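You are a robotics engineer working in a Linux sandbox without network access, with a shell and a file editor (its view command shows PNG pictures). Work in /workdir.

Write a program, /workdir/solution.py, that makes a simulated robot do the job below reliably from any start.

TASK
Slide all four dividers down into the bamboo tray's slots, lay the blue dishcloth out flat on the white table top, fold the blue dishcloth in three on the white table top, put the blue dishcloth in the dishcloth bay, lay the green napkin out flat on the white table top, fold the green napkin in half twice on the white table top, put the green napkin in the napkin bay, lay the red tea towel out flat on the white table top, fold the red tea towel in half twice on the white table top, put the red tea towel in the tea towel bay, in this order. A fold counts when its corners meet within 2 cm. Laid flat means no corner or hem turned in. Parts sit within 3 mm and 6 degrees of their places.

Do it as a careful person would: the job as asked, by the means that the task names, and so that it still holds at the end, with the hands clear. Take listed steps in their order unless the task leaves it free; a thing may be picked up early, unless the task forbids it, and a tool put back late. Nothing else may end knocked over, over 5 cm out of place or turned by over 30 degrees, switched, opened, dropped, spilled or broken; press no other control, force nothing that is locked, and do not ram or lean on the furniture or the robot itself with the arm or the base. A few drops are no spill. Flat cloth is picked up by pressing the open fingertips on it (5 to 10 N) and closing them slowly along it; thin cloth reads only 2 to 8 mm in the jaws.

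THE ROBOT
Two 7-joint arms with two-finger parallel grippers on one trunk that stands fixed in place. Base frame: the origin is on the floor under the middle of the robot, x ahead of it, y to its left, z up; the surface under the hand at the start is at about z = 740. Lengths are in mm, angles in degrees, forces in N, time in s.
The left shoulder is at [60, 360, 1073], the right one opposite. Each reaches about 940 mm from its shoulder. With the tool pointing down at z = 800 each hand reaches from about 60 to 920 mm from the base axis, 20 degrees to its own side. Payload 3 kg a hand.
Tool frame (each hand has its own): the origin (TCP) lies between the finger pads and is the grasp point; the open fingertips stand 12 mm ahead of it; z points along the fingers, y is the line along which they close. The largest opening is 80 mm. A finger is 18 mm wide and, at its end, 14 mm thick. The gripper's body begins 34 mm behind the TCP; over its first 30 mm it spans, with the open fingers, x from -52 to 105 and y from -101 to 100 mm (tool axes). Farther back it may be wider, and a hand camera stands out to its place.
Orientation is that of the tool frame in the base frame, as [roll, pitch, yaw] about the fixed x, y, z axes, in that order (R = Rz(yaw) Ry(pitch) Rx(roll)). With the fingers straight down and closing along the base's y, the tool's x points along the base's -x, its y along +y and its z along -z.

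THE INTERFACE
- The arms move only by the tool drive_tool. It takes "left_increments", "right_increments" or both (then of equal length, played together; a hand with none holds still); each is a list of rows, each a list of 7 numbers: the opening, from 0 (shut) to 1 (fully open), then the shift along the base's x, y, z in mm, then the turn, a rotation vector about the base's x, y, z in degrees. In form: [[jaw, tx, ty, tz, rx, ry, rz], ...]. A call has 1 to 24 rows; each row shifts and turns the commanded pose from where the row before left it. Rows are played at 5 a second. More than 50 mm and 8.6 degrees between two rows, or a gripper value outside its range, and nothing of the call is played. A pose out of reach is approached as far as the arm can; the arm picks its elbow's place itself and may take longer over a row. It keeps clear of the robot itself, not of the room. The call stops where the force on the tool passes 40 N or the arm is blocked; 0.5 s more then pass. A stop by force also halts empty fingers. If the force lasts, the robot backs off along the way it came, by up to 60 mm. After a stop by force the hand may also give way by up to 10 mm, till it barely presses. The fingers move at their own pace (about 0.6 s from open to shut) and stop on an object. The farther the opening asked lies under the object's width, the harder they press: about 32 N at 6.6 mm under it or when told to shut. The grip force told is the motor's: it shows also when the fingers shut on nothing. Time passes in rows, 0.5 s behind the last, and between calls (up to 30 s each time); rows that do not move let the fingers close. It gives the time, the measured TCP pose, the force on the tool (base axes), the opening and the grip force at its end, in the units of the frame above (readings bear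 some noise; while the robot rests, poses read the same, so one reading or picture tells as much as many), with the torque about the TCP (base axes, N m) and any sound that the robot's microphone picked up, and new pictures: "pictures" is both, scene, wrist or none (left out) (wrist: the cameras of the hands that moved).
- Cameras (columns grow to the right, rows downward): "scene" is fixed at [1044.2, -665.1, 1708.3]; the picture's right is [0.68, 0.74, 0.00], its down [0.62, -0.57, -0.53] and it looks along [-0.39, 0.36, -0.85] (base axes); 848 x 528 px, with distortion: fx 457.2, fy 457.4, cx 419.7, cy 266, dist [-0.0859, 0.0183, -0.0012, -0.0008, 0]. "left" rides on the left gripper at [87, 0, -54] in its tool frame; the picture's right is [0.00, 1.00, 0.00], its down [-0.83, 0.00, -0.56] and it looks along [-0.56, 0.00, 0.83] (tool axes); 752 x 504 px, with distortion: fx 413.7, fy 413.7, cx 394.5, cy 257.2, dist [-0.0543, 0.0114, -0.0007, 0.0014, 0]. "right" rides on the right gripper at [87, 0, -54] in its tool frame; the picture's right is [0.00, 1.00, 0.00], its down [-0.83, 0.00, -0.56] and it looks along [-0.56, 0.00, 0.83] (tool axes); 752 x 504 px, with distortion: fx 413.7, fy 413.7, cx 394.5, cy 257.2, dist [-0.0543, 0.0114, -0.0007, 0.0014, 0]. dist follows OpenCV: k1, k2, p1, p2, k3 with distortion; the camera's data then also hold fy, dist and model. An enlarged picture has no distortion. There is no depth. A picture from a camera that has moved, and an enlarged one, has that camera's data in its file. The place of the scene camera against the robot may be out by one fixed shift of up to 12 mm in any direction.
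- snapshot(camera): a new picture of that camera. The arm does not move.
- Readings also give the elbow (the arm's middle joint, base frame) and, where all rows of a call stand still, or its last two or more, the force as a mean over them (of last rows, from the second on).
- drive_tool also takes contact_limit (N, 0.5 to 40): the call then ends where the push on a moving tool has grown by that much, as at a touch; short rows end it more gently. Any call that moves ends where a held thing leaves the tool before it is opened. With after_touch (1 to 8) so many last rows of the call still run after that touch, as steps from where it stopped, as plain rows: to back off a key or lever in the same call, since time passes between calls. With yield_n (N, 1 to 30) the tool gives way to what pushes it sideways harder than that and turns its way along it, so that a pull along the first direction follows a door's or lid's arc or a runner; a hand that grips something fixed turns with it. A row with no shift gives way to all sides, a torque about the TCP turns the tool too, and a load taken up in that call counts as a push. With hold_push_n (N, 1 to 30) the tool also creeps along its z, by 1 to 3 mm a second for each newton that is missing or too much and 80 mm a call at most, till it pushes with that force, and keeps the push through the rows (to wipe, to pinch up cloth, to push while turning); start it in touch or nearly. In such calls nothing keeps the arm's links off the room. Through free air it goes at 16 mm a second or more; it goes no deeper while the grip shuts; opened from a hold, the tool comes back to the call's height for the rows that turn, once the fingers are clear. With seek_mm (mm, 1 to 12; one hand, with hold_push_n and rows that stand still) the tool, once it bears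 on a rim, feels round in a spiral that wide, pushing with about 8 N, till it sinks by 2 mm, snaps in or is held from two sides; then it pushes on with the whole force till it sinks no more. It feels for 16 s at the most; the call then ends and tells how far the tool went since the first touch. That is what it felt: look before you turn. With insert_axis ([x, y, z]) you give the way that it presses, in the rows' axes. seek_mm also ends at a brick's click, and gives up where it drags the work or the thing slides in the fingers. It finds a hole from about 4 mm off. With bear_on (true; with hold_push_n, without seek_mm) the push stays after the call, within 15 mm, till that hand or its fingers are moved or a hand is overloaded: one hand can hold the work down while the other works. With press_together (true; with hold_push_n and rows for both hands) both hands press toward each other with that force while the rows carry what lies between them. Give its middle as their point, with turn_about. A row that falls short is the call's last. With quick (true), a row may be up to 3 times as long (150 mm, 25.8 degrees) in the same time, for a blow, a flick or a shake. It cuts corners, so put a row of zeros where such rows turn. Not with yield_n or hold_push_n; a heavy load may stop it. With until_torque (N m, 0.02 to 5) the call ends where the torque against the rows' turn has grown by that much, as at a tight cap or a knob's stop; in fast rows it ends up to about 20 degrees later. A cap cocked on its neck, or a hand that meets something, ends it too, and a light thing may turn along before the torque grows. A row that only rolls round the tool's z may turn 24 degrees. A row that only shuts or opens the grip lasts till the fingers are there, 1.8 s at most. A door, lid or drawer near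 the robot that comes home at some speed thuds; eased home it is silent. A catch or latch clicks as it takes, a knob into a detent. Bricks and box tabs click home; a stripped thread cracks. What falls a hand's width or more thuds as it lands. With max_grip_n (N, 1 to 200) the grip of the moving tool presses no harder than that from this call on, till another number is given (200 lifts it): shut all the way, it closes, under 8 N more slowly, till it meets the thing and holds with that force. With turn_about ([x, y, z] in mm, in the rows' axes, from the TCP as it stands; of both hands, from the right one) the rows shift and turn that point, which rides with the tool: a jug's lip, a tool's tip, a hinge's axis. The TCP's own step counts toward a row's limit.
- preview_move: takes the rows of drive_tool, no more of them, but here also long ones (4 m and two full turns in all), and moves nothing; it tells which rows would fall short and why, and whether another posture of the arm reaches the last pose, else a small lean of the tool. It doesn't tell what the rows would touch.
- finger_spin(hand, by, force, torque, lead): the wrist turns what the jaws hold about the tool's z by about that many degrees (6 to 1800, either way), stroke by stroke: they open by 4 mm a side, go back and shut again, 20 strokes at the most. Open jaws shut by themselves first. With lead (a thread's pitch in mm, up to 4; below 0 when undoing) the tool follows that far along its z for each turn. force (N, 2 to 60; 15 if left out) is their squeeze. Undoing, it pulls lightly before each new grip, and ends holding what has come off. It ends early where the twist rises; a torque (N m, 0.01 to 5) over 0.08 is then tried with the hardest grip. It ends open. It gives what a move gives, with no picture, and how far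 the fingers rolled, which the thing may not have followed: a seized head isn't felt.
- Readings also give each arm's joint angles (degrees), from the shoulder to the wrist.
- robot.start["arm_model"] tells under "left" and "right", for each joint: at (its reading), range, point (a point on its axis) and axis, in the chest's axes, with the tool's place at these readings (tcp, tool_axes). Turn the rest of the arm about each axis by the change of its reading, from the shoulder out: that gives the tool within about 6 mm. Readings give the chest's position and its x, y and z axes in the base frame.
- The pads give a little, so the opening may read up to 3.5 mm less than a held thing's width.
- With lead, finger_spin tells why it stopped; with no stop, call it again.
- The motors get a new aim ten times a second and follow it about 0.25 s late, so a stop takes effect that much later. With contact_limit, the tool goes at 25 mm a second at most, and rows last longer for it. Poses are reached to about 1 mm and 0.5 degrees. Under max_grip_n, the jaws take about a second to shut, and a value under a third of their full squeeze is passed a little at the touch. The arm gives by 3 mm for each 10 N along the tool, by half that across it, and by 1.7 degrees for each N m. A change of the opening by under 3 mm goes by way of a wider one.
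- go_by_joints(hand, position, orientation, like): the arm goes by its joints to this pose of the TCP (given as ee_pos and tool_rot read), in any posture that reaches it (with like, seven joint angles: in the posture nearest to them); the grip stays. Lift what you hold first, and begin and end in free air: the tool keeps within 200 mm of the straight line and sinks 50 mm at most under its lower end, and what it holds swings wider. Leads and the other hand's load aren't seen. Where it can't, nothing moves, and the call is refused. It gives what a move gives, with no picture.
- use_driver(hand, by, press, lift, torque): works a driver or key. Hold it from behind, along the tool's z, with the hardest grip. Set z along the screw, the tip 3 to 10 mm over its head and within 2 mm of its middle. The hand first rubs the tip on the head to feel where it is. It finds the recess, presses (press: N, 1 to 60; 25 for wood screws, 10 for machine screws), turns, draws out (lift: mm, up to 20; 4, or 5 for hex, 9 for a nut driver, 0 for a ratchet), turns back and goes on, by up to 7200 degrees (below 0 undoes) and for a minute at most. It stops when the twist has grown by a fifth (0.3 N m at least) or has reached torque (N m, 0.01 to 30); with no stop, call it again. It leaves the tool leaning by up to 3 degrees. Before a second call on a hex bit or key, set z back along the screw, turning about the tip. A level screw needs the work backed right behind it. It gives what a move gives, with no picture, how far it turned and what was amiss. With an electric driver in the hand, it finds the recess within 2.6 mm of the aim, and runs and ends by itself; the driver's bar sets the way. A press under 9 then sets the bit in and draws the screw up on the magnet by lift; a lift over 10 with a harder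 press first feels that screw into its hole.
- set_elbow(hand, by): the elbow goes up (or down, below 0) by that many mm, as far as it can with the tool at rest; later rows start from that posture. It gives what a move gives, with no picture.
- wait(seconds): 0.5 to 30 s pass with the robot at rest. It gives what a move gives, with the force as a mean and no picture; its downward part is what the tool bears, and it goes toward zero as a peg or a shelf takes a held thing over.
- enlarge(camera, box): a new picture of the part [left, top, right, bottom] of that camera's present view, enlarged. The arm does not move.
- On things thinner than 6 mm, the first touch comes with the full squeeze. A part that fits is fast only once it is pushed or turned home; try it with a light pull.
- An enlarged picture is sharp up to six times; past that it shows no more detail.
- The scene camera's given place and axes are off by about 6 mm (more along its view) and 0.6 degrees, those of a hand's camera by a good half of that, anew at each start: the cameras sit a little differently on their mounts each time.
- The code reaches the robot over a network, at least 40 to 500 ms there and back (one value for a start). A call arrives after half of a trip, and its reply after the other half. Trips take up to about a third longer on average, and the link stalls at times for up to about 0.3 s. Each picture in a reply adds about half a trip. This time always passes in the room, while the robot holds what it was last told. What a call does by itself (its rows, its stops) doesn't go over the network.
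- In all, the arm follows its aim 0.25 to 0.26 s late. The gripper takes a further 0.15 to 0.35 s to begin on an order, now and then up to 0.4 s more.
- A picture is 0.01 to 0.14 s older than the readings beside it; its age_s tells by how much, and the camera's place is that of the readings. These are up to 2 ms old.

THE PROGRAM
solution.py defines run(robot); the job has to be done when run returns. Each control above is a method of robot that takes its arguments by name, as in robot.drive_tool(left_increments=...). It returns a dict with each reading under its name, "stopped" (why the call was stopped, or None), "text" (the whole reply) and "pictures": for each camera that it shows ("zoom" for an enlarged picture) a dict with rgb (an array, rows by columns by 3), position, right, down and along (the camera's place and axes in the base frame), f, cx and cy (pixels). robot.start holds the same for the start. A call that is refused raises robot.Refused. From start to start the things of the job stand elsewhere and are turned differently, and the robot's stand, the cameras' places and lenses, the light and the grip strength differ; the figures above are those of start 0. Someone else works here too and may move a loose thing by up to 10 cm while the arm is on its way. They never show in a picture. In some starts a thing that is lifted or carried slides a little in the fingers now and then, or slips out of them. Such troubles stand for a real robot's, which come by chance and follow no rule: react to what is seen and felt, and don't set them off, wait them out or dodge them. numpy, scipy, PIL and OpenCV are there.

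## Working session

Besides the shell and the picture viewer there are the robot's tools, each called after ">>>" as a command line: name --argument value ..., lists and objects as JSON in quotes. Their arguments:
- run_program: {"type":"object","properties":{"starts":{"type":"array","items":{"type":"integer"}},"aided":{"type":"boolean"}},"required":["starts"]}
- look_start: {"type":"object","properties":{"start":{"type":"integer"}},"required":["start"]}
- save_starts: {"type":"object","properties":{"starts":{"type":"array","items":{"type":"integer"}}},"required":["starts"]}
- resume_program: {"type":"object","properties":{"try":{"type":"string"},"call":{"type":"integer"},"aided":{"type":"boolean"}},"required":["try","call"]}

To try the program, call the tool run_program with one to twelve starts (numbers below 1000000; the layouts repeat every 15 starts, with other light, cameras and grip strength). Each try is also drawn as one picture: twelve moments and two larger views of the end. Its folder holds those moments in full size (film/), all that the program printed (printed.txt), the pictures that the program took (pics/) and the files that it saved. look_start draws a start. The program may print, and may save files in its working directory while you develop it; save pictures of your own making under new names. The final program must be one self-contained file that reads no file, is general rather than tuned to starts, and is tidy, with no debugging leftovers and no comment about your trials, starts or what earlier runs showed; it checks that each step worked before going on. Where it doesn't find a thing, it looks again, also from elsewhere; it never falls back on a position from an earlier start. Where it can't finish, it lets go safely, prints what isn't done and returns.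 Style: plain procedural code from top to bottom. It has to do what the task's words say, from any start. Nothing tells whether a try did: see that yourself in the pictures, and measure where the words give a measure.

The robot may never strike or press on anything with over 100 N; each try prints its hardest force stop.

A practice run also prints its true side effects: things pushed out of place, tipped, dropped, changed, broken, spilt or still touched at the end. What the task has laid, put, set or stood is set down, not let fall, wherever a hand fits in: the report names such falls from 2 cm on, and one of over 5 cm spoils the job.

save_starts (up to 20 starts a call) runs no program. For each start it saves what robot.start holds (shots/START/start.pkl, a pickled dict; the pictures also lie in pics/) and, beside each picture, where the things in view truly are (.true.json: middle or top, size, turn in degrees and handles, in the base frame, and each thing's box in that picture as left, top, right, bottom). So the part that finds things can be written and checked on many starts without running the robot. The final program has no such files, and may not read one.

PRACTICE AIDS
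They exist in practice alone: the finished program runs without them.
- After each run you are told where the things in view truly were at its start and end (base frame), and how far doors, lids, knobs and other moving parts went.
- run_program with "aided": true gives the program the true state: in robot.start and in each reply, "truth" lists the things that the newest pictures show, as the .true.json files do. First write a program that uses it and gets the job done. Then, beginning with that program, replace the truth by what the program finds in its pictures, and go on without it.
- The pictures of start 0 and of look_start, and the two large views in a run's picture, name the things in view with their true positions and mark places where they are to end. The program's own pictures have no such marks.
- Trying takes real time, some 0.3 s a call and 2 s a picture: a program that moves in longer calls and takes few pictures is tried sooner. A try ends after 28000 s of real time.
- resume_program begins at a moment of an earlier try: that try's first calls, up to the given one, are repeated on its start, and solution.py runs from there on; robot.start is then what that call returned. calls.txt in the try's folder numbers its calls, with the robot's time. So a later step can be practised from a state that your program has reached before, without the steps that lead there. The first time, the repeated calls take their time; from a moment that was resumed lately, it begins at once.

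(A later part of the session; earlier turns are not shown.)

```bash
cd /workdir; cat src/h_folding.py src/i_run.py
```

```text
# ---------------------------------------------------------------- folding a cloth and putting it in its bay

FARTHEST_BAY = 735.0
PUSH_GAP = 40.0


def bay_place(name, inward=TRAY_WIDTH / 2, z=TABLE):
    """A point on the middle line of the cloth's bay, this far in from the outside of the tray's left wall."""
    return placed(state["tray"], [BAYS[name][0] * state["way round"], TRAY_WIDTH / 2 - inward, z - TABLE])


def first_fold_grip(name, outline):
    """The poses for pinching a flat cloth to fold it along its long sides; None where it lies badly for that."""
    corners, (short, long) = quadrangle_of(outline), CLOTHS[name]["sides"]
    if CLOTHS[name]["thirds"]:
        return grip_across(corners, 2 / 3) if abs(axis_from(*corners[[0, 3]]) - 90) < 25 else None
    turned = [np.roll(corners, k, 0) for k in (0, 1, -1)]
    grips = [grip_across(c, 1 / 2 + 5 / short) for c in turned if side_lengths(c)[3] > long - 30]
    return next((grip for grip in grips if grip), None)


def fold_in_three(name, outline, gap):
    """Carry the line two thirds of the way in over to the near hem, so that the cloth lies in three layers."""
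    line = take_across(first_fold_grip(name, outline), gap, 8)
    if line:
        span, middle, axis = line
        third = CLOTHS[name]["sides"][0] / 3
        radius = third - gap / 2
        arc = ((15 - third, 18), (-0.4 * radius, 0.7 * radius), (0.3 * radius, 0.75 * radius), (0.75 * radius, 0.5 * radius), (radius - 3, 13))
        lay_crease(gap, axis + 90, *[hold(span, middle + (third + s) * heading(axis + 90), height, axis, speed=80) for s, height in arc])
    state["facing"] = 90
    return middle_of(outline)


def lay_crease(gap, outward, *ways):
    """Carry the pinched crease along the waypoints and undo the pinch; a cloth that doesn't get there is just set down."""
    if both_hold():
        go(*ways)
        note("down", [(opening(h), state["reply"][h + "_force"]) for h in HANDS], (state["reply"]["stopped"] or "")[:60])
        watch("down", 70)
    if both_hold() and all(np.linalg.norm(position(hand) - ways[-1][hand][0]) < 25 for hand in HANDS):
        release(HANDS, outward, gap)
    else:
        set_down_cloth()


def fold_once(name, outline, gap):
    """Lift the cloth by its middle line till both halves hang, and draw them down on the table, crease first.

    The strip is laid aslant, so that both hands fit at its middle."""
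    short, long = CLOTHS[name]["sides"]
    place, back = work_place(600 + long / 6, 10), heading(-45)
    line = take_across(first_fold_grip(name, outline), gap, 8)
    if line:
        span, middle, axis = line
        free, crease = (short - gap) / 2, place - (short / 4 - gap / 2) * back
        start = crease + (free + 45) * back
        go(*swing(span, (middle, free + 25, axis), (start, free + 25, 45), speed=130), hold(span, start, free + 15, 45, rows=4))
        path = ((free + 20, free - 10), (free / 2 + 32, free / 2 + 5), (40, 25), (0, 8))
        lay_crease(gap, 135, *[hold(span, crease + s * back, height, 45, speed=120) for s, height in path])
    return place


def take_ridge(outline, gap, least):
    """Take a strip across its middle, with both of its layers in both hands; a pinch thinner than least is undone.

    The left hand pinches the crease and raises a ridge from there; the right one shuts on that ridge at the open side.
    Gives the span, the middle and the axis of the line between the hands, or None."""
    corners = seen_along(quadrangle_of(outline), 45)
    right, left = at(corners[:2].mean(0), TABLE), at(corners[2:].mean(0), TABLE)
    axis = axis_from(right, left)
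    left = at(outline[np.linalg.norm(outline - left, axis=1).argmin()], TABLE)
    crease, hem = left - state.get("inset", 3) * heading(axis), left - 104 * heading(axis)
    R = leaning("left", crease, axis - 180, 8)
    if R is None:
        return None
    if not pinch({"left": (crease, R)}, {"left": gap}, 8) or opening("left") < least:
        unpinch(["left"], gap)
        return None
    astride = tool(axis, 22, axis)
    unwind("right")
    go(carry("right", over(hem - 60 * heading(axis), astride, 90), astride, jaw=80, speed=450),
       carry("right", over(hem, astride, 8), astride, speed=150))
    watch("ridge 0", 0)
    for height in (state.get("lift", 30), 42, 56):
        R = tool(axis - 180, 8 + 0.45 * height, axis - 180)
        go(carry("left", over(crease, R, height), R, speed=50))
        watch("ridge %d" % height, 0)
        go(way("right", jaw=13, rows=6), carry("right", over(hem, astride, height - 10), astride, rows=3), way("right", jaw=0, rows=3))
        note("ridge", height, [opening(h) for h in HANDS], fingertips("left") - crease, fingertips("right") - hem, state["reply"]["stopped"])
        watch("shut", 0)
        if both_hold():
            return np.linalg.norm(fingertips("left") - fingertips("right")), (crease + hem) / 2, axis
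        go(way("right", jaw=80), carry("right", over(hem, astride, 8), astride))
    set_down_cloth()
    return None


def fold_again(name, outline, gap, least):
    """Lift the strip by its middle, and draw both halves over the table's near edge, which lays them on one another."""
    edge, long = state["edge"], CLOTHS[name]["sides"][1]
    crease = work_place(np.clip(bay_place(name)[0], edge + long / 2 + 50, FARTHEST_BAY - 15))
    line = take_ridge(outline, gap, least)
    if line:
        span, middle, axis = line
        height, brink = (long - gap) / 2 + 25, work_place(edge - 115)
        go(*swing(span, (middle, height, axis), (work_place(580), height, 90), speed=130))
        watch("lifted", 80)
        lay_crease(gap, 0, hold(span, brink, height, 90, speed=200), hold(span, brink, 10, 90, speed=200), hold(span, brink, 10, 90, rows=2),
                   hold(span, work_place(edge - 35), 9, 90, speed=100), hold(span, work_place(edge + 25), 8, 90, speed=60),
                   hold(span, work_place(edge + 60), 10, 90, speed=130), hold(span, crease, 9, 90, speed=130))
    state["facing"] = 180
    return crease - [long / 4, 0, 0]


def take_crease(edge, inward):
    """Pinch a folded cloth at the middle of its last crease: the inner finger rests on it, and the outer one pushes it up."""
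    if press_on({"right": (edge + 12 * heading(inward), tool(inward - 90))}, {"right": PUSH_GAP}, 3):
        steps = ((0, PUSH_GAP - 5, 1), (14, 0, 7), (16, 0, 1), (16, 0, 2))
        go(*[way("right", aim("right")[0] + shift * heading(inward), jaw=jaw, rows=rows) for shift, jaw, rows in steps], hold_push_n=3)
    note("pushed", position("right")[2], opening("right"), state["reply"]["stopped"])
    return has_cloth("right")


def tow(name, inward, trail):
    """Tow the held cloth over the table and the tray's wall into its bay.

    The hand turns as the cloth trails behind it, and swings wide to bring the tail in line with the bay."""
    p, R, _ = aim("right")
    offset, tail = yaw_and_swing("right", R)[0] - inward, at(p, TABLE) + trail * heading(inward)
    end, across = TRAY_WIDTH / 2 + 0.45 * trail + 5, heading(state["tray"][3])
    depths, heights = (-100, -25, 30, 0.6 * end, end - 25, end), (p[2] - TABLE + 16, 90, 90, 63, 38, 24)
    ways, p = [way("right", p + 12 * UP, speed=60)], at(p, TABLE)
    depth = TRAY_WIDTH / 2 - own_axes(state["tray"], p)[1]
    while depth < end - 1:
        wide = np.clip(0.6 * (bay_place(name) - tail) @ across, -45, 45) * np.clip(-depth / 120, 0, 1)
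        p = p + min(23, end - depth) * unit(bay_place(name, depth + 60) + wide * across - p)
        depth, tail = TRAY_WIDTH / 2 - own_axes(state["tray"], p)[1], p + trail * unit(tail - p)
        ways.append(way("right", p + np.interp(depth, depths, heights) * UP, tool(bearing(tail - p) + offset), speed=120))
    go(*ways)
    state["facing"] = yaw_and_swing("right", orientation("right"))[0] - offset
    watch("towed", 70)


def put_in_bay(name, near):
    """Bring the bay within reach, and tow the folded cloth into it."""
    if locate_tray() is not None and bay_place(name)[0] > FARTHEST_BAY + 10:
        slide_tray(state["tray"] - [bay_place(name)[0] - FARTHEST_BAY, 0, 0, 0, 0, 0])
        locate_tray()
    outline, _ = find_cloth(name, near, 380)
    if outline is None:
        return
    corners = seen_along(quadrangle_of(outline), state["facing"])
    edge, tail = at(corners[[0, 3]].mean(0), TABLE), at(corners[[1, 2]].mean(0), TABLE)
    inward, length = bearing(tail - edge) % 360, np.linalg.norm(tail - edge)
    if CLOTHS[name]["thirds"]:
        if pinch({"right": (edge + 20 * heading(inward), tool(inward))}, {"right": 80}, 9):
            tow(name, inward, length - 20)
        let_go(["right"], 50)
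    else:
        if take_crease(edge, inward):
            tow(name, inward, length - 30)
        release(["right"], state["facing"] - 180, PUSH_GAP)


def fits_size(outline, width, length, slack):
    """Whether an outline is a rectangle of this size, closely enough for the corners of its layers to meet."""
    corners = quadrangle_of(outline)
    sides = side_lengths(corners)
    misfits = [sides - [a, b, a, b] for a, b in ((width, length), (length, width))]
    return any(-20 * slack < m.min() and m.max() < 14 * slack for m in misfits) and max(departure(outline, corners)) < 14 * slack


def stage_of(name, outline, slack):
    """How far a cloth has come, as far as its outline tells."""
    short, long = CLOTHS[name]["sides"]
    folded = (short / 3, long) if CLOTHS[name]["thirds"] else (short / 2, long / 2)
    if inside_tray(outline).any():
        in_bay = (np.abs((outline - bay_place(name)) @ axes_of(state["tray"]))[:, :2] < [BAYS[name][1] / 2 + 8, 156]).all()
        return "in its bay" if in_bay and fits_size(outline, *folded, slack + 0.4) else "crumpled"
    if fits_size(outline, *folded, slack):
        return "folded"
    if fits_size(outline, short / 2, long, slack + 0.2):
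        return "folded once"
    return "flat" if is_flat(name, outline) else "crumpled"


def put_away(name):
    """Lay a cloth flat, fold it and put it in its bay. A step that fails is repeated; a spoilt fold is begun anew."""
    stages = ["crumpled", "flat"] + ["folded once"] * (not CLOTHS[name]["thirds"]) + ["folded", "in its bay"]
    stage, near, repeats, setbacks = "crumpled", work_place(700, 250), 0, 0
    while stage != "in its bay":
        if stage == "crumpled":
            outline = lay_out_flat(name, near, setbacks > 0)
        else:
            if stage == "folded":
                put_in_bay(name, near)
                near = bay_place(name)
            elif stage == "folded once":
                near = fold_again(name, outline, 50 + 4 * repeats, CLOTHS[name]["double"] * (repeats < 2))
            elif CLOTHS[name]["thirds"]:
                near = fold_in_three(name, outline, CLOTHS[name]["gap"] + 5 * repeats)
            else:
                near = fold_once(name, outline, CLOTHS[name]["gap"] + 5 * repeats)
            outline, _ = find_cloth(name, near, 400)
        if outline is None:
            break
        shown, near = stage_of(name, outline, 1 + 0.12 * setbacks), middle_of(outline)
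        shot("%s > %s" % (stage, shown), outline, marks=quadrangle_of(outline), fold=True)
        if shown == stages[stages.index(stage) + 1]:
            stage, repeats = shown, 0
        elif shown == stage and repeats < 2:
            repeats += 1
        else:
            stage, repeats, setbacks = "crumpled", 0, setbacks + 1
    return stage


# ---------------------------------------------------------------- the job

def do_job(undone):
    """Work through the job in its order, striking each step that is done from the list."""
    if not survey():
        return
    state["home"] = state["tray"].copy()
    filled = put_in_dividers()
    put_tray_back()
    if not filled:
        return
    undone.pop(0)
    calibrate_left_camera()
    names = list(CLOTHS)
    for k, name in enumerate(names):
        clear_work_area(names[k + 1:])
        if put_away(name) != "in its bay":
            break
        undone.pop(0)
    put_tray_back()


def run(robot):
    begin(robot)
    undone = ["slide the dividers into the tray's slots"] + [f"lay out and fold the {name} and put it in its bay" for name in CLOTHS]
    try:
        do_job(undone)
    except robot.Refused as refusal:
        print("Stopped, since a move was refused:", refusal)
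    set_down_cloth()
    go(both(*map(park, HANDS)))
    for step in undone:
        print("Not done:", step)
```

```bash
cd /workdir; cat src/g_flatten.py
```

```text
# ---------------------------------------------------------------- laying a cloth out flat

SPREAD_AXIS = {"left": 90, "right": 72}


def is_flat(name, outline):
    """Whether the outline is that of the whole cloth, with all four corners out, and the cloth lies well for folding."""
    short, long = CLOTHS[name]["sides"]
    corners = quadrangle_of(outline)
    misfit = min(np.abs(side_lengths(corners) - [a, b, a, b]).max() for a, b in ((short, long), (long, short)))
    sharp = [c["tip"] for c in corners_of(outline, np.zeros(len(outline), bool), CLOTHS[name]["leg"]) if c["rating"] > 0.6]
    out = [np.linalg.norm(outline - c, axis=1).min() < 8.5 or any(np.linalg.norm(tip - c) < 13 for tip in sharp) for c in corners]
    return (misfit < 14 and departure(outline, corners)[0] < 11 and all(out) and area_of(outline) > 0.955 * short * long
            and corners[:, 0].min() > state["edge"] and first_fold_grip(name, outline) is not None)


def has_dog_ear(name, outline):
    """Whether the cloth lies spread out with no more than the tip of a corner turned in."""
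    return area_of(outline) > 0.97 * np.prod(CLOTHS[name]["sides"]) and 8.5 < departure(outline, quadrangle_of(outline))[1] < 19


def rate(name, corners, shunned, on_top):
    """Give each corner its worth and the way to pinch it: on its top layer, or else astride all its layers.

    shunned lists the places at which pinches have missed."""
    for corner in corners:
        misses = sum(np.linalg.norm((corner["tip"] - p)[:2]) < 15 for p in shunned)
        single = on_top and corner["angle"] > 65
        corner["worth"] = (corner["rating"] + 0.05) * 0.35 ** misses
        corner["gap"] = CLOTHS[name]["gap"] if single else 60
        corner["depth"] = (corner["gap"] / 2 + 13 if single else 18) + np.clip((88 - corner["angle"]) / 5, 0, 8) + 5 * min(misses, 2)
    return corners


def corners_from(name, outline, cut, origin):
    """The outline's corners and its point farthest from the origin; each tells how far out it lies, from 0 to 1."""
    corners = corners_of(outline, cut, CLOTHS[name]["leg"])[:8]
    distances = np.linalg.norm((outline - origin)[:, :2], axis=1) * (outline[:, 0] > state["edge"] + 25)
    k = distances.argmax()
    if not cut[k]:
        around = outline.take(range(k - 35, k + 36), 0, mode="wrap").mean(0)
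        corners.append({"tip": outline[k], "inward": bearing(around - outline[k]), "angle": 66, "rating": 0.08})
    return [{**corner, "out": np.linalg.norm((corner["tip"] - origin)[:2]) / max(distances[k], 1)} for corner in corners]


def blunt_corners(outline):
    """The four corners of a cloth that lies nearly flat; the bluntest has the best rating."""
    corners = quadrangle_of(outline)
    tips = (corners + outline[np.linalg.norm(outline[:, None] - corners, axis=2).argmin(0)]) / 2
    bluntest = np.linalg.norm(tips - corners, axis=1).argmax()
    return [{"tip": tip, "inward": bearing(middle_of(outline) - tip), "angle": 88, "rating": 1.5 if k == bluntest else 0.5, "out": 1.0}
            for k, tip in enumerate(tips)]


def corner_pose(hand, corner, toward=None, lean=0):
    """The spot and orientation at which a hand pinches a corner, or None; toward is the yaw that leaves it untwisted."""
    spot = at(corner["tip"] + (corner["depth"] - lean / 3 * (corner["gap"] == 60)) * heading(corner["inward"]), TABLE)
    middle = bearing(spot - SHOULDER[hand]) - 45 * SIDE[hand]
    toward = middle if toward is None else toward
    wanted = toward + wrap(corner["inward"] - toward)
    yaw = np.clip(wanted, max(middle - 155, -40 * SIDE[hand] - 175), min(middle + 155, -40 * SIDE[hand] + 175))
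    R = leaning(hand, spot, yaw, lean * (abs(wrap(yaw - toward)) < 80))
    on_table = spot[0] - abs(heading(yaw)[1]) * (corner["gap"] / 2 + 7) > state["edge"] + 6 and not inside_tray(spot, 60)
    return (spot, R) if R is not None and on_table and abs(yaw - wanted) < 25 else None


def hands_fit(poses):
    """Whether both hands can stand at these spots without meeting."""
    if any(pose is None for pose in poses.values()):
        return False
    chord = at(sum(SIDE[hand] * (spot - 110 * R[:, 2]) for hand, (spot, R) in poses.items()), 0)
    facing = [-SIDE[hand] * unit(chord) @ R for hand, (_, R) in poses.items()]
    bulk = sum(max(55, 130 * abs(y) + 15 * abs(x), 115 * x + 30 * abs(y)) for x, y, _ in facing)
    arms = np.interp(bearing(chord), [0, 45, 90, 135, 180], [228, 111, 111, 168, 261])
    return 3 < bearing(chord) < 177 and np.linalg.norm(chord) > max(bulk, arms) + 18


def like_a_side(name, distance):
    """How well a distance between two corners fits a side of the cloth, from 0 to 1; the long side counts for more."""
    return max(weight * math.exp(-((distance - side + 8) / 28) ** 2) for side, weight in zip(CLOTHS[name]["sides"], (0.6, 1.0)))


def best_pair(name, corners):
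    """The two corners that promise most when taken with both hands, as {hand: (corner, pose)}; empty if none do."""
    best = (0.12, {})
    for (right, left), lean in itertools.product(itertools.permutations(corners, 2), (0, 9, 17)):
        distance, axis = np.linalg.norm(left["tip"] - right["tip"]), axis_from(right["tip"], left["tip"])
        merit = right["worth"] * left["worth"] * (0.2 + like_a_side(name, distance)) * (distance > 185) * (1 - lean / 100)
        if merit > best[0]:
            poses = {"left": corner_pose("left", left, axis - 180, lean), "right": corner_pose("right", right, axis, lean)}
            if hands_fit(poses):
                best = (merit, {"left": (left, poses["left"]), "right": (right, poses["right"])})
    return best[1]


def best_single(corners, power):
    """The corner that promises most for one hand, as best_pair gives them; power tells how much lying far out counts."""
    for corner in sorted(corners, key=lambda c: -c["worth"] * c["out"] ** power):
        for hand in sorted(HANDS, key=lambda h: np.linalg.norm(corner["tip"] - SHOULDER[h])):
            pose = corner_pose(hand, corner)
            if pose is not None and corner["worth"] > 0.04:
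                return {hand: (corner, pose)}
    return {}


def best_partner(name, corners, holder, for_side):
    """The corner that the free hand had best take; for_side is the rating over which one at a side's distance beats the farthest."""
    hand, held = OTHER[holder], at(position(holder), TABLE)

    def merit(corner):
        distance = np.linalg.norm(corner["tip"] - held) + 12
        return corner["worth"] * ((corner["rating"] > for_side) * like_a_side(name, distance) + 0.3 * corner["out"] ** 10) * (distance > 150)

    for corner, lean in itertools.product(sorted(corners, key=merit, reverse=True), (0, 9, 17, 22)):
        ends = {hand: corner["tip"], holder: held}
        pose = corner_pose(hand, corner, axis_from(ends["right"], ends["left"]) - 90 - 90 * SIDE[hand], lean)
        if merit(corner) > 0.001 and hands_fit({hand: pose, holder: (held, orientation(holder))}):
            return {hand: (corner, pose)}
    return {}


def pinch_corners(chosen, shunned):
    """Pinch the chosen corners and try the hold. Gives the rating of what each hand holds; a missed place is shunned."""
    gaps = {hand: corner["gap"] for hand, (corner, _) in chosen.items()}
    pinch({hand: pose for hand, (_, pose) in chosen.items()}, gaps)
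    arrived = {hand: np.linalg.norm(position(hand) - spot) < 35 for hand, (_, (spot, _)) in chosen.items()}
    rise(chosen, 30)
    note("held", {hand: (opening(hand), round(math.degrees(math.acos(min(-aim(hand)[1][2, 2], 1))))) for hand in chosen})
    missed = [hand for hand in chosen if not has_cloth(hand)]
    for hand in missed:
        shunned += [chosen[hand][0]["tip"]] * (1 if arrived[hand] else 4)
    let_go(missed, max(gaps.values()))
    return {hand: corner["rating"] for hand, (corner, _) in chosen.items() if hand not in missed}


def take_up(name, outline, cut, shunned, layered, tries):
    """Take a lying cloth by two corners, by one, or anywhere; the choice varies from try to try.

    Gives for each hand that has hold how surely that is a true corner."""
    share = area_of(outline) / np.prod(CLOTHS[name]["sides"])
    doubled = layered and share < 0.65
    creases = middle_of(outline) + 60 * doubled * heading(60)
    corners = blunt_corners(outline) if has_dog_ear(name, outline) else corners_from(name, outline, cut, creases)
    rate(name, corners, shunned, doubled or (share > 0.9 and tries % 3 == 0 < tries))
    chosen = (not doubled and tries % 5 != 4 and best_pair(name, corners)) or best_single(corners, 5 if doubled else 0.75)
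    shot("take %s %.2f" % (tries, share), outline, corners, [c["tip"] for c, _ in chosen.values()])
    if chosen and not (doubled and tries % 2):
        return {hand: rating * (0.2 if doubled else 1) for hand, rating in pinch_corners(chosen, shunned).items()}
    hand = take_heap(outline, outline[0] if doubled else middle_of(outline))
    return {hand: 0} if hand else {}


def lean_back(hand, yaw):
    """The waypoint at which a hand that holds the cloth leaves room for the other one."""
    p = aim(hand)[0]
    return carry(hand, at(p, TABLE + 38 + 32 * inside_tray(p, 130)), tool(yaw, 20, yaw))


def corner_of_tail(name, outline, cut, holder, shunned, on_top):
    """The corner to take of a cloth that was drawn out by one hand, as best_partner gives it."""
    held, (short, long) = at(position(holder), TABLE), CLOTHS[name]["sides"]
    corners = rate(name, corners_from(name, outline, cut, held), shunned, on_top)
    by_corner = np.linalg.norm(outline - held, axis=1).max() > 0.8 * math.hypot(short, long)
    for corner in corners:
        if by_corner and CLOTHS[name]["beside"] and corner["out"] > 0.97:
            k = np.linalg.norm(outline - corner["tip"], axis=1).argmin() + CLOTHS[name]["beside"] * SIDE[holder]
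            tip = outline[k % len(outline)]
            corner.update(tip=tip, inward=bearing(held - tip), gap=44, depth=24 + 5 * len(shunned), rating=0.01, beside=True)
    return best_partner(name, corners, holder, 0.72 if by_corner and short == long else 1)


def corner_of_flap(name, view, outline, cut, holder, shunned):
    """The corner to take of a cloth that was spread out double: that of its upper flap, as far as the checks tell."""
    held, (short, long) = at(position(holder), TABLE), CLOTHS[name]["sides"]
    outward = SPREAD_AXIS[holder] + 90
    corners = [corner for aside in (-22, 22) for corner in corners_from(name, outline, cut, held - 3000 * heading(outward + aside))
               if (corner["tip"] - held) @ heading(outward) > 90]
    for corner in rate(name, corners, shunned, short == long):
        corner["out"] = 0.85
        if short < long:
            change = wrap(weave_of(view, outline, corner["tip"]) - weave_of(view, outline, middle_of(outline)), 90)
            corner["worth"] *= 0.02 + math.exp(-(change / 6) ** 2)
    return best_partner(name, corners, holder, -1)


def take_partner(name, holder, on_top, spread_out):
    """Take a second corner of the drawn-out or spread-out cloth with the free hand. Gives the corner, or None."""
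    hand, shunned = OTHER[holder], []
    yaw = yaw_and_swing(holder, aim(holder)[1])[0] - 32 * SIDE[holder] * spread_out
    while len(shunned) < 4 and has_cloth(holder):
        view = look(hand, (590, position(holder)[1] + 270 * SIDE[hand]), 480, -180 * SIDE[hand], lean_back(holder, yaw))
        outline, cut = outline_of(view, name)
        if outline is None:
            break
        if spread_out:
            chosen = corner_of_flap(name, view, outline, cut, holder, shunned)
        else:
            chosen = corner_of_tail(name, outline, cut, holder, shunned, on_top)
        shot("%s %s" % ("apex" if spread_out else "partner", "B" if chosen and "beside" in chosen[hand][0] else on_top), outline, corners_of(outline, cut, CLOTHS[name]["leg"]), [c["tip"] for c, _ in chosen.values()])
        if not chosen:
            break
        if pinch_corners(chosen, shunned):
            return chosen[hand][0]
    return None


def hang_and_draw(name, hand):
    """Let the cloth hang from one hand, and draw it out over the table so that its other corners show; the hand keeps hold."""
    length, tail = math.hypot(*CLOTHS[name]["sides"]) - 16, -102 * SIDE[hand]
    end, R = work_place(710, SIDE[hand] * (length - 170)), tool(tail)

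    def place(back, height, **pace):
        return carry(hand, over(end + back * heading(tail), R, height), R, **pace)

    p, now, _ = aim(hand)
    go(both(carry(hand, at([max(p[0], state["edge"] + 70), p[1]], max(p[2], TABLE + 0.8 * length)), now), park(OTHER[hand])),
       place(length + 50, length + 40, speed=220), way(hand, rows=4))
    if has_cloth(hand):
        go(place(50, 34), place(0, 18, speed=150))


def stretch(name):
    """Lift the cloth with both hands and pull it straight between them. Gives their distance then, or 0 if one lost hold."""
    short, long = CLOTHS[name]["sides"]
    right, left = aim("right")[0], aim("left")[0]
    span, top = max(np.linalg.norm((left - right)[:2]) - 6, 130), (work_place(700), long + 5, 90)
    rise(HANDS, 70)
    if both_hold():
        go(*swing(span, (at((left + right) / 2, TABLE), 130, axis_from(right, left)), top), hold(span, *top, rows=2))
    if both_hold():
        before = position("left") - position("right")
        more = max(math.hypot(short, long) - 10 - span, 10) / 2
        go(both(*[way(hand, aim(hand)[0] + SIDE[hand] * more * heading(90), speed=25) for hand in HANDS]), contact_limit=2.5)
        span += (position("left") - position("right") - before)[1] - 8
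    note("stretched", round(np.linalg.norm((left - right)[:2])), round(span), [opening(h) for h in HANDS], (state["reply"]["stopped"] or "")[:70])
    watch("taut", 150)
    return span * both_hold()


def spread(name, span, holder):
    """Draw the hanging cloth out toward the far side, so that its lower corners show; only one hand keeps hold."""
    height, axis = min(CLOTHS[name]["sides"][1], 290) - 20, SPREAD_AXIS[holder]
    go(hold(span, work_place(530), height + 20, axis, speed=200), hold(span, work_place(530), height, axis, rows=2),
       hold(span, work_place(715), 36, axis, speed=200), hold(span, work_place(765), 12, axis, speed=150))
    spread_out = both_hold()
    if spread_out:
        let_go([OTHER[holder]])
    return spread_out


def share_on_table(name, span, length):
    """How much of the table behind a hem that is held at the near edge the cloth covers; the arms may hide a part of it."""
    edge, y = state["edge"], work_place(0)[1]
    view = scene_view([work_place(x, side) for x, side in ((edge, -330), (1000, -330), (1000, 330), (edge, 330))])
    box = (edge + 20, edge + length, y - span / 2 - 50, y + span / 2 + 50)
    cloth = ndimage.binary_opening(table_map([view], box, TABLE + 3, 4, colour_test(name)) > 0.5)
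    points = np.r_[plane_grid(box, TABLE, 4)[cloth], [position(hand) for hand in HANDS]]
    behind = plane_grid((edge + 55, edge + length - 80, y - span / 2 + 15, y + span / 2 - 15), TABLE, 4)
    return covers(cv2.convexHull(np.float32(points[:, :2]))[:, 0], behind).mean()


def lay_by_hem(name, span, length):
    """Draw the hanging cloth down on the table, and let its held hem go past the near edge, where that falls open.

    Where too little of the cloth lies on the table to keep it there, it is lifted again. Gives whether it was laid."""
    start, end = work_place(880), work_place(state["edge"] - 20)
    shallow = min(150, (start - end)[0] + 12 - length)
    go(hold(span, work_place(700), length + 10, 90), hold(span, start, length - 5, 90, speed=150), hold(span, start, length - 5, 90, rows=3))
    if both_hold():
        go(hold(span, start - [shallow, 0, 0], length - 50, 90, speed=400), hold(span, end + [70, 0, 0], 32, 90, speed=300),
           hold(span, end, 8, 90, speed=150))
    covered = share_on_table(name, span, length)
    note("covered", covered, both_hold())
    watch("held", 110)
    if both_hold() and covered > 0.78:
        let_go(HANDS)
        return True
    if both_hold():
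        go(hold(span, end, 60, 90), hold(span, work_place(640), length, 90))
    return False


def lay_by_a_side(name, trust, layered):
    """Pass the held cloth from corner to corner till two of one side are held, and lay it down by them.

    Gives the length of the sides that then run away from the robot; None if it was set down anyhow."""
    short, long = CLOTHS[name]["sides"]
    weaker, spread_out, alone = min(trust, key=trust.get), False, 0
    for turns in range(8):
        held = [hand for hand in HANDS if has_cloth(hand)]
        if not held or alone > 1:
            break
        if len(held) == 1:
            if not spread_out:
                hang_and_draw(name, held[0])
            corner = take_partner(name, held[0], layered and turns % 2 == 1, spread_out)
            trust[OTHER[held[0]]] = 1
            weaker = OTHER[held[0]] if spread_out or "beside" in (corner or {}) else held[0]
            alone = 0 if corner else alone + (not spread_out)
        span, spread_out = stretch(name) if both_hold() and trust[weaker] else 0, False
        if span > long + 8:
            spread_out = spread(name, span, OTHER[weaker])
            continue
        length = long if span < short - 10 else short
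        if 145 < span < long - 6 and lay_by_hem(name, span, length):
            return length
        layered = layered or 0 < span < long
        if both_hold():
            let_go([weaker])
    set_down_cloth()
    return None


def whole_side(name, outline, cut):
    """The poses for pinching a nearly flat cloth along the side that is most surely whole, and the length that then hangs."""
    short, long = CLOTHS[name]["sides"]
    corners = blunt_corners(outline) if has_dog_ear(name, outline) else corners_of(outline, cut, CLOTHS[name]["leg"])[:6]
    best = (0.06, None)
    for right, left in itertools.permutations(corners, 2):
        (a, b), axis = (right["tip"], left["tip"]), axis_from(right["tip"], left["tip"])
        side = min(short, long, key=lambda length: abs(length - np.linalg.norm(b - a)))
        ahead = np.sign((middle_of(outline) - a) @ heading(axis - 90)) * heading(axis - 90)
        merit = (math.sqrt(right["rating"] * left["rating"]) * math.exp(-((np.linalg.norm(b - a) - side) / 12) ** 2) * (side / long) ** 2
                 * np.interp(axis, [-10, 45, 120, 190], [0.6, 1, 1, 0.4]) * (0.9 + 0.1 * ahead @ heading(axis - 90)))
        square = ((outline - a) @ ahead).min() > -14 and covers(outline, [a + 11 * heading(axis), b - 11 * heading(axis)] + 55 * ahead).all()
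        if merit > best[0] and square and min(a[0], b[0]) > state["edge"] + 8:
            poses = grip_across(np.array([a, a + 60 * ahead, b + 60 * ahead, b]), 1 / 2)
            best = (merit, (poses, short + long - side)) if poses else best
    return best[1]


def lay_again(name, poses, length):
    """Lift a nearly flat cloth along one side, so that it hangs smooth, and lay it down anew. Gives what lay_by_a_side gives."""
    span = take_across(poses, CLOTHS[name]["gap"], 8) and stretch(name)
    if span and lay_by_hem(name, span, length):
        return length
    set_down_cloth()
    return None


def stroking(hand, start, end, yaw, lean):
    """The spot and orientation for a stroke of the shut fingers that keeps the gripper's body off the table, or None."""
    farthest = max(start, end, key=lambda p: np.linalg.norm(p - SHOULDER[hand]))
    body = np.array([(x, side * y, -34) for x, y in ((-32, 100), (32, 100), (105, 30)) for side in (-1, 1)])
    for angle in (yaw, -138 * SIDE[hand], -160 * SIDE[hand]):
        R = reaching(hand, over(farthest, DOWN), tool(angle, lean, angle))
        if (body @ R[2]).min() > -7 and reach_margin(hand, over(farthest, R), R) > 0:
            return start, R
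    return None


def draw_smooth(name, outline, length):
    """Press the shut fingers on the far corners and draw the cloth away by them, which rolls out what lies behind."""
    short = CLOTHS[name]["sides"][0]
    corners, (points, depths) = quadrangle_of(outline), inner_points(outline)
    near_hem = min(bay_place(name)[0], 590) - short / 6 if CLOTHS[name]["thirds"] else state["edge"] + (36 if length == short else 27)
    for back, farthest, lean in itertools.product((20, 80), (850, 835, 820, 805), (0, 10, 18)):
        poses, pulls = {}, {}
        for hand, corner in zip(HANDS, corners[[2, 1]]):
            spot = points[(np.linalg.norm(points - corner + [back, 14 * SIDE[hand], 0], axis=1) + 20 * np.maximum(12 - depths, 0)).argmin()]
            pull = min(np.clip(near_hem + length - corner[0], 20, 200), farthest - spot[0])
            pulls[hand] = np.array([pull, SIDE[hand] * (2 if pull > 30 else 8), 0])
            poses[hand] = stroking(hand, spot, spot + pulls[hand], (lean - 120) * SIDE[hand], lean)
        if hands_fit(poses):
            if press_on(poses, dict.fromkeys(HANDS, 4), 4):
                go(both(*[way(hand, aim(hand)[0] + pulls[hand], speed=60) for hand in HANDS]), hold_push_n=4)
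            note("drawn", farthest, lean, pulls, state["reply"]["stopped"])
            rise(HANDS)
            return


def lay_out_flat(name, near, layered):
    """Lay a cloth out and smooth it till it lies flat. Gives its outline, or None.

    layered tells that the cloth may lie doubled, corner on corner."""
    length, strokes, again, tries, shunned = None, 0, 0, 0, []
    while time_left():
        outline, cut = find_cloth(name, near)
        if outline is None or is_flat(name, outline):
            return outline
        near, share = middle_of(outline), area_of(outline) / np.prod(CLOTHS[name]["sides"])
        overhangs = outline[:, 0].min() < state["edge"] + 4
        side = share > 0.68 and again < 2 and whole_side(name, outline, cut)
        if length and share > 0.55 and strokes < 1 + overhangs * (1 + 2 * (share > 0.9)):
            shot("draw %.2f" % share, outline)
            draw_smooth(name, outline, length)
            near, strokes = near + [40, 0, 0], strokes + 1
        elif side:
            shot("again %.2f" % share, outline, corners_of(outline, cut, CLOTHS[name]["leg"]), [p for p, _ in side[0].values()])
            length = lay_again(name, *side)
            near, strokes, again = work_place(620), 0, again + 1
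        else:
            trust, length = take_up(name, outline, cut, shunned, layered, tries), None
            if trust:
                length = lay_by_a_side(name, trust, layered)
                near, strokes, again, tries, shunned, layered = work_place(620), 0, 0, tries + 1, [], not length
    return None
```

```bash
cd /workdir; cat src/f_handling.py src/e_outline.py
```

```text
# ---------------------------------------------------------------- handling cloth

SIDE = {"left": 1, "right": -1}
OTHER = {"left": "right", "right": "left"}


def work_place(x, y=0.0):
    """A point of the table, with y counted from the line beside the tray on which the cloths are worked."""
    return np.array([x, np.clip(state["home"][1] + 505, -60, 60) + y, TABLE])


def reaching(hand, p, R):
    """The orientation R, leaning out no more than it must for the hand to reach p."""
    axis = heading(bearing(np.asarray(p) - SHOULDER[hand]) - 90)
    leans = np.arange(0, 71, 2.0)
    margins = [reach_margin(hand, p, turn(axis, lean) @ R) for lean in leans]
    return turn(axis, leans[np.argmax(np.minimum(margins, 8))]) @ R


def carry(hand, p, R, **pace):
    return way(hand, p, reaching(hand, p, R), **pace)


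def has_cloth(hand):
    return aim(hand)[2] < 0.1 and 0.8 < opening(hand) < 40


def both_hold():
    return all(map(has_cloth, HANDS))


def see_cloth(name, near, height):
    """Look down on a cloth till all of it shows. Gives its outline, and where the picture cuts that off."""
    for _ in range(3):
        hand = "left" if near[1] > 0 else "right"
        back = 0 if inside_tray(near) else 0.15 * height
        view = look(hand, near - [back, 0, 0], height, -180 * SIDE[hand], park(OTHER[hand]))
        outline, cut = outline_of(view, name)
        if outline is None or not cut.any():
            break
        near, height = at((outline.min(0) + outline.max(0)) / 2, TABLE), height + 40
    return outline, cut


def find_cloth(name, near, height=480):
    """As see_cloth, but a cloth that isn't there is sought all over the table. The outline is None if it is nowhere."""
    outline, cut = see_cloth(name, near, height)
    for place in (work_place(680, 300), work_place(680, -100), at(state["tray"], TABLE), work_place(900, 100)):
        if outline is None:
            outline, cut = see_cloth(name, place, 540)
    return outline, cut


def over(spot, R, height=0.0):
    """Where the TCP is when the fingertips' lowest edge stands this high over cloth at the spot."""
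    edge = FINGERTIP * R[:, 2] - 9 * R[:, 0] * np.clip(R[2, 0] * 8, -1, 1)
    return at(spot, TABLE + 3 + height) - edge


def leaning(hand, spot, yaw, lean=0.0, most=24):
    """The orientation for a pinch, leaning only so that both fingertips stay level; None where the spot is out of reach."""
    for change in sorted(range(-50, 19, 2), key=abs):
        R = tool(yaw, lean + change, yaw)
        if -most <= lean + change <= 23 and reach_margin(hand, over(spot, R, 28), R) > 2:
            return R
    return None


def press_on(poses, gaps, force):
    """Set the fingertips down on the cloth; poses gives each hand's spot and orientation. Gives whether they got there."""
    def above(height, **pace):
        return both(*[way(hand, over(spot, R, height), R, **pace) for hand, (spot, R) in poses.items()])

    for hand in poses:
        unwind(hand)
    go(both(*[carry(hand, over(spot, R, 80), R, jaw=gaps[hand], speed=450) for hand, (spot, R) in poses.items()],
            *[park(hand) for hand in HANDS if hand not in poses and not has_cloth(hand)]))
    if any(inside_tray(spot, 40) for spot, _ in poses.values()):
        go(above(9, speed=25), contact_limit=4)
    else:
        go(above(28, speed=140), above(6, speed=60))
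    if any(np.linalg.norm((position(hand) - over(spot, R))[:2]) > 10 for hand, (spot, R) in poses.items()):
        note("press_on missed", [position(hand) - over(spot, R) for hand, (spot, R) in poses.items()])
        return False
    for _ in range(3):
        go(both(*[way(hand, rows=5) for hand in poses]), hold_push_n=force)
        if all(state["reply"][hand + "_force"][2] > force / 3 for hand in poses):
            break
    return True


def pinch(poses, gaps, force=7):
    """Press the open fingertips on the cloth and close them slowly along it. Gives whether every hand got hold."""
    if press_on(poses, gaps, force):
        for _ in range(3):
            if not go(both(*[way(hand, jaw=0, rows=3) for hand in poses]), hold_push_n=force)["stopped"]:
                break
    note("pinch", {h: (gaps[h], position(h)[2], opening(h)) for h in poses})
    return all(map(has_cloth, poses))


def rise(hands, height=70):
    go(both(*[carry(hand, aim(hand)[0] + height * UP, aim(hand)[1], speed=200) for hand in hands]))


def let_go(hands, gap=60):
    if hands:
        go(both(*[way(hand, jaw=gap) for hand in hands]))
        rise(hands)


def release(hands, outward, gap):
    """Undo a pinch: the finger on the cloth's side stays where it is while the other one opens toward the bearing."""
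    shifts = {hand: at(aim(hand)[1][:, 1] * (aim(hand)[1][:, 1] @ heading(outward)), 0) for hand in hands}
    if go(both(*[way(hand, aim(hand)[0] + shifts[hand] * gap / 2, jaw=gap, rows=5) for hand in hands]),
          both(*[way(hand, rows=2) for hand in hands]))["stopped"]:
        go(both(*[way(hand, jaw=gap) for hand in hands]))
    rise(hands, 90)


def set_down_cloth():
    """Bring whatever cloth is still held well over the table, lower it, and let go with both hands."""
    for _ in range(3):
        held = [hand for hand in HANDS if has_cloth(hand)]
        nearest = min((position(hand)[0] for hand in held), default=np.inf)
        if nearest < state["edge"] + 90:
            rise(held, 70)
            inward = [state["edge"] + 230 - nearest, 0, 0]
            go(both(*[carry(hand, aim(hand)[0] + inward, aim(hand)[1], speed=150) if hand in held else park(hand) for hand in HANDS]))
    if held:
        floor = TABLE + 35 + TRAY_RIM * any(inside_tray(aim(hand)[0], 110) for hand in held)
        go(both(*[carry(hand, at(aim(hand)[0], min(floor, aim(hand)[0][2])), aim(hand)[1], speed=150) for hand in held]))
    let_go(HANDS)


def take_heap(outline, near):
    """Pinch a cloth near a point, well within its outline and clear of the tray's walls. Gives the hand that holds it, or None."""
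    points, depths = inner_points(outline)
    walls = distance_to(tray_shape()[1:], state["tray"], points + 30 * UP)
    merit = (np.minimum(depths, 40) - 3 * np.maximum(42 - walls, 0) - 3 * np.maximum(state["edge"] + 45 - points[:, 0], 0)
             - np.linalg.norm(points - near, axis=1) / 6)
    merits = {hand: merit - np.maximum(np.linalg.norm((points - SHOULDER[hand])[:, :2], axis=1) - 700, 0) ** 2 / 1000
              - 100 * (hand == "left") * inside_tray(points, 100) for hand in HANDS}
    hand = max(HANDS, key=lambda h: merits[h].max())
    spot = points[merits[hand].argmax()]
    gap = 70 if walls[merits[hand].argmax()] > 65 else 44
    R = leaning(hand, spot, bearing(spot - SHOULDER[hand]) - 180 * SIDE[hand], most=34)
    if R is not None and pinch({hand: (spot, R)}, {hand: gap}):
        return hand
    let_go([hand], gap)
    return None


def clear_work_area(names):
    """Move those of these cloths aside that lie where another one is to be spread out."""
    for name, aside in zip(names[::-1], (work_place(670, 430), work_place(880, 350))):
        near = work_place(750, 250)
        for _ in range(3):
            outline, _ = find_cloth(name, near)
            if outline is None or outline[:, 1].min() > work_place(0, 235)[1] - 40 * (outline[:, 0].min() > 790):
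                break
            shot("aside " + name, outline)
            near = middle_of(outline)
            hand = take_heap(outline, near)
            if hand:
                R, height = aim(hand)[1], TABLE + 0.75 * CLOTHS[name]["sides"][1]
                goal = aside if hand == "left" else work_place(680, 50)
                go(carry(hand, at(aim(hand)[0], height), R), carry(hand, at(goal, height), R), way(hand, rows=2),
                   carry(hand, at(goal, TABLE + 45), R, speed=150))
                near = at(position(hand), TABLE)
                set_down_cloth()


def hem_leans(axis, span):
    """The yaw and lean of each hand at a hem that runs from the right one to the left one; close together, they lean apart."""
    room = np.interp(wrap(axis - 90) + 90, [-15, 0, 45, 90, 135, 180], [330, 285, 180, 180, 195, 320])
    lean = np.clip((room - span) / 6, 0, 17)
    return {hand: (axis - 90 - 90 * SIDE[hand], lean * (1 - 0.3 * SIDE[hand] * heading(axis)[0])) for hand in HANDS}


def hold(span, middle, height, axis, **pace):
    """The waypoint at which a held hem lies along this axis, this high over the place of its middle."""
    ways = []
    for hand, (yaw, lean) in hem_leans(axis, span).items():
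        R = tool(yaw, lean, yaw)
        ways.append(carry(hand, over(middle + SIDE[hand] * span / 2 * heading(axis), R, height), R, **pace))
    return both(*ways)


def swing(span, first, last, **pace):
    """Waypoints that take a held hem in small turns from one (middle, height, axis) to another."""
    count = max(math.ceil(abs(last[2] - first[2]) / 15), 1)
    return [hold(span, *[a + (b - a) * k / count for a, b in zip(first, last)], **pace) for k in range(count + 1)]


def axis_from(right, left):
    return wrap(bearing(left - right) - 90) + 90


def grip_across(corners, share):
    """The poses for pinching a cloth at its left and right side, this share of the way along it; None if out of reach."""
    right, left = corners[0] + share * (corners[1] - corners[0]), corners[3] + share * (corners[2] - corners[3])
    axis = axis_from(right, left)
    spots = {"left": at(left - 11 * heading(axis), TABLE), "right": at(right + 11 * heading(axis), TABLE)}
    leans = hem_leans(axis, np.linalg.norm(spots["left"] - spots["right"]))
    poses = {hand: (spot, leaning(hand, spot, *leans[hand], most=36)) for hand, spot in spots.items()}
    return poses if -15 < axis < 195 and all(R is not None for _, R in poses.values()) else None


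def fingertips(hand):
    """The spot of the table over which the fingertips' lowest edge stands, at that edge's height over a cloth."""
    return position(hand) - over([0, 0], orientation(hand)) + TABLE * UP


def unpinch(hands, gap):
    """Open the fingers along the cloth, which pushes back what they have gathered."""
    go(both(*[way(hand, jaw=gap, rows=5) for hand in hands]), hold_push_n=5)
    rise(hands)


def take_across(poses, gap, force):
    """Pinch with both hands and try the hold. Gives the span, the middle and the axis of the line between them, or None."""
    if not poses:
        return None
    if pinch(poses, dict.fromkeys(HANDS, gap), force):
        left, right = (at(fingertips(hand), TABLE) for hand in HANDS)
        rise(HANDS, 10)
        note("across", [opening(h) for h in HANDS], left - poses["left"][0], right - poses["right"][0], [state["reply"][h + "_force"] for h in HANDS])
        if both_hold():
            return np.linalg.norm(left - right) + 1, (left + right) / 2, axis_from(right, left)
        rise(HANDS, -8)
    unpinch(HANDS, gap)
    return None


# ---------------------------------------------------------------- seeing the cloths

# For each cloth: the range of its hue and the least depth of its colour, its short and long side, the length of outline
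# that gives a hem's direction, the fingers' gap that pinches up one layer, how far beside a corner it is taken so that
# its other corners don't hang on one another, the least opening on a pinch of two layers, and whether it is folded in three.
CLOTHS = {
    "blue dishcloth": dict(hue=(-160, -100), depth=0.24, sides=(250, 250), leg=12, gap=49, beside=0, double=6.0, thirds=True),
    "green napkin": dict(hue=(105, 165), depth=0.2, sides=(250, 250), leg=12, gap=42, beside=58, double=2.55, thirds=False),
    "red tea towel": dict(hue=(-20, 20), depth=0.15, sides=(260, 370), leg=24, gap=42, beside=0, double=2.9, thirds=False),
}


def colour_test(name):
    def test(logs):
        hue, depth = hue_and_depth(logs)
        low, high = CLOTHS[name]["hue"]
        return (hue > low) & (hue < high) & (depth > CLOTHS[name]["depth"]) & (logs.max(-1) > -1.7)
    return test


def divider_mask(view):
    """The pixels that show the dividers in the tray, whose wood can pass for red."""
    mask = np.zeros(view["valid"].shape, np.uint8)
    for box, _ in tray_shape()[len(TRAY):]:
        corners = placed(state["tray"], list(itertools.product(*(np.reshape(box, (3, 2)) + [-3, 3]))))
        cv2.fillConvexPoly(mask, cv2.convexHull(np.int32(project(view, corners))), 1)
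    return mask


def outline_of(view, name, z=TABLE + 2):
    """The cloth's outline, anticlockwise in steps of 1 mm, and for each point whether the picture is cut off there."""
    x, y = view["position"][:2]
    box = (state["edge"] - 90, 1160, max(y - 620, state["tray"][1] - 200), min(y + 620, state["tray"][1] + 1120))
    pixels = project(view, plane_grid(box, z))
    shown = sample(view["valid"], pixels) > 0.99
    mask = cv2.morphologyEx(np.uint8(colour_test(name)(sample(view["logs"], pixels)) & shown), cv2.MORPH_OPEN, np.ones((2, 2)))
    if name == "red tea towel":
        mask[sample(divider_mask(view), pixels) > 0] = 0
        mask = cv2.morphologyEx(mask, cv2.MORPH_CLOSE, cv2.getStructuringElement(cv2.MORPH_ELLIPSE, (45, 45)))
    contours = cv2.findContours(mask, cv2.RETR_EXTERNAL, cv2.CHAIN_APPROX_NONE)[0]
    if not contours or max(map(cv2.contourArea, contours)) < 600:
        return None, None
    cells = max(contours, key=cv2.contourArea)[:, 0, ::-1]
    cut = cv2.erode(np.uint8(shown), np.ones((7, 7)), borderValue=0)[tuple(cells.T)] == 0
    points = ndimage.gaussian_filter1d(cells + [box[0] - 0.5, box[2] - 0.5], 1.0, axis=0, mode="wrap")
    run = np.r_[0, np.cumsum(np.linalg.norm(np.diff(points, axis=0), axis=1))]
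    steps = np.arange(0, run[-1] + 0.5)
    outline = np.column_stack([np.interp(steps, run, points[:, 0]), np.interp(steps, run, points[:, 1]), 0 * steps + z])
    return outline, np.interp(steps, run, cut) > 0


def area_of(outline):
    return cv2.contourArea(np.float32(outline[:, :2]))


def middle_of(outline):
    moments = cv2.moments(np.float32(outline[:, :2]))
    return np.array([moments["m10"] / moments["m00"], moments["m01"] / moments["m00"], TABLE])


def corners_of(outline, cut, span=12):
    """The outline's corners, those most like a true corner of the cloth first.

    Each has its tip, the bearing that leads from there into the cloth, its angle and its rating from 0 to 1."""
    def shifted(k):
        return np.roll(outline, -k, 0)

    ahead, behind = shifted(9) - outline, outline - shifted(-9)
    bend = np.degrees(np.arctan2(np.cross(behind, ahead)[:, 2], (ahead * behind).sum(1)))
    peaks = (bend == ndimage.maximum_filter1d(bend, 17, mode="wrap")) & (bend > 35)
    corners = []
    for i in np.flatnonzero(peaks & ~ndimage.maximum_filter1d(cut, 21, mode="wrap")):
        lines, straight = [], []
        for side in (1, -1):
            leg = outline.take(i + side * np.arange(3, 60), 0, mode="wrap")
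            start, direction = leg[:span].mean(0), unit(leg[span - 3:span + 1].mean(0) - leg[:4].mean(0))
            astray = np.abs(np.cross(leg - start, direction)[:, 2]) > span / 12 + 0.12 * np.arange(len(leg))
            lines.append((start, direction))
            straight.append(3 + np.r_[astray, True].argmax())
        (a, u), (b, v) = lines
        angle = (bearing(v) - bearing(u)) % 360
        if 10 < angle < 150:
            tip = a + u * np.cross(b - a, v)[2] / np.cross(u, v)[2]
            blunt = np.linalg.norm(outline - tip, axis=1).min() * math.sin(math.radians(angle / 2)) / 0.7
            rating = (math.exp(-((angle - 88) / (45 if angle < 88 else 25)) ** 2) * math.exp(-(max(blunt - span / 10, 0) / 1.8) ** 2)
                      * min(1, min(straight) / 28) * min(1, 0.4 + sum(straight) / 150))
            corners.append({"tip": outline[i], "inward": bearing(u) + angle / 2, "angle": angle, "rating": rating})
    return sorted(corners, key=lambda c: -c["rating"])


def covers(outline, points):
    """Whether each point lies within the outline."""
    origin = outline[:, :2].min(0) - 2
    mask = np.zeros(np.int32(np.ptp(outline[:, :2], axis=0) + 5), np.uint8)
    cv2.fillPoly(mask, [np.int32(outline[:, 1::-1] - origin[::-1] + 0.5)], 1)
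    cells = np.clip(np.int32(np.asarray(points)[..., :2] - origin + 0.5), 0, np.array(mask.shape) - 1)
    return mask[cells[..., 0], cells[..., 1]] > 0


def quadrangle_of(outline):
    """The corners (near right, far right, far left, near left) in which the outline's four sides would meet."""
    box = np.array([at(p, outline[0, 2]) for p in cv2.boxPoints(cv2.minAreaRect(np.float32(outline[:, :2])))])
    box = box[np.argsort([bearing(p - box.mean(0)) for p in box])]
    box = np.roll(box, -np.argmin(box[:, 0] + box[:, 1]), 0)
    for _ in range(2):
        sides = np.roll(box, -1, 0) - box
        lengths = np.linalg.norm(sides, axis=1)
        along = ((outline[:, None] - box) * sides).sum(2) / lengths ** 2
        nearest = np.abs(np.cross(outline[:, None] - box, sides)[..., 2] / lengths).argmin(1)
        lines = []
        for k in range(4):
            points = outline[(nearest == k) & (np.abs(along[:, k] - 0.5) < 0.44), :2]
            if len(points) < 10:
                return box
            line = cv2.fitLine(np.float32(points), cv2.DIST_HUBER, 1.5, 0.01, 0.01).ravel()
            lines.append((at(line[2:], outline[0, 2]), at(line[:2], 0)))
        crossings = [(a, u, b, v, np.cross(u, v)[2]) for (a, u), (b, v) in zip(lines[-1:] + lines[:-1], lines)]
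        if min(abs(c[4]) for c in crossings) < 0.5:
            return box
        box = np.array([a + u * np.cross(b - a, v)[2] / sine for a, u, b, v, sine in crossings])
    return box


def side_lengths(corners):
    """The lengths of the right, far, left and near side."""
    return np.linalg.norm(np.roll(corners, -1, 0) - corners, axis=1)


def departure(outline, corners):
    """How far the outline strays from the quadrangle, and the quadrangle's corners from the outline."""
    polygon = np.float32(corners[:, :2])
    astray = max(abs(cv2.pointPolygonTest(polygon, tuple(map(float, p[:2])), True)) for p in outline[::3])
    return astray, max(np.linalg.norm(outline - c, axis=1).min() for c in corners)


def seen_along(corners, direction):
    """The same corners, beginning with the side that runs most nearly along this bearing."""
    sides = np.roll(corners, -1, 0) - corners
    return np.roll(corners, -np.argmax(sides @ heading(direction) / side_lengths(corners)), 0)


def inner_points(outline):
    """Points of the table within the outline, and how far in each of them is."""
    low, high = outline.min(0) - 4, outline.max(0) + 4
    grid = plane_grid((low[0], high[0], low[1], high[1]), TABLE, 2.0)
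    depths = 2 * ndimage.distance_transform_edt(covers(outline, grid))
    return grid[depths > 0], depths[depths > 0]


def weave_of(view, outline, place):
    """The bearing, give or take right angles, along which the cloth's checks run near a place."""
    points, depths = inner_points(outline)
    points = points[np.argsort(np.linalg.norm(points - place, axis=1) + 1000 * (depths < 7))[:900]] + 2 * UP
    shade = [sample(view["logs"], project(view, points + 3 * heading(angle)))[:, 1] for angle in (0, 180, 90, 270)]
    slopes = shade[0] - shade[1] + 1j * (shade[2] - shade[3])
    return np.angle((slopes ** 4 / (np.abs(slopes) ** 2 + 1e-9)).sum(), deg=True) / 4
```

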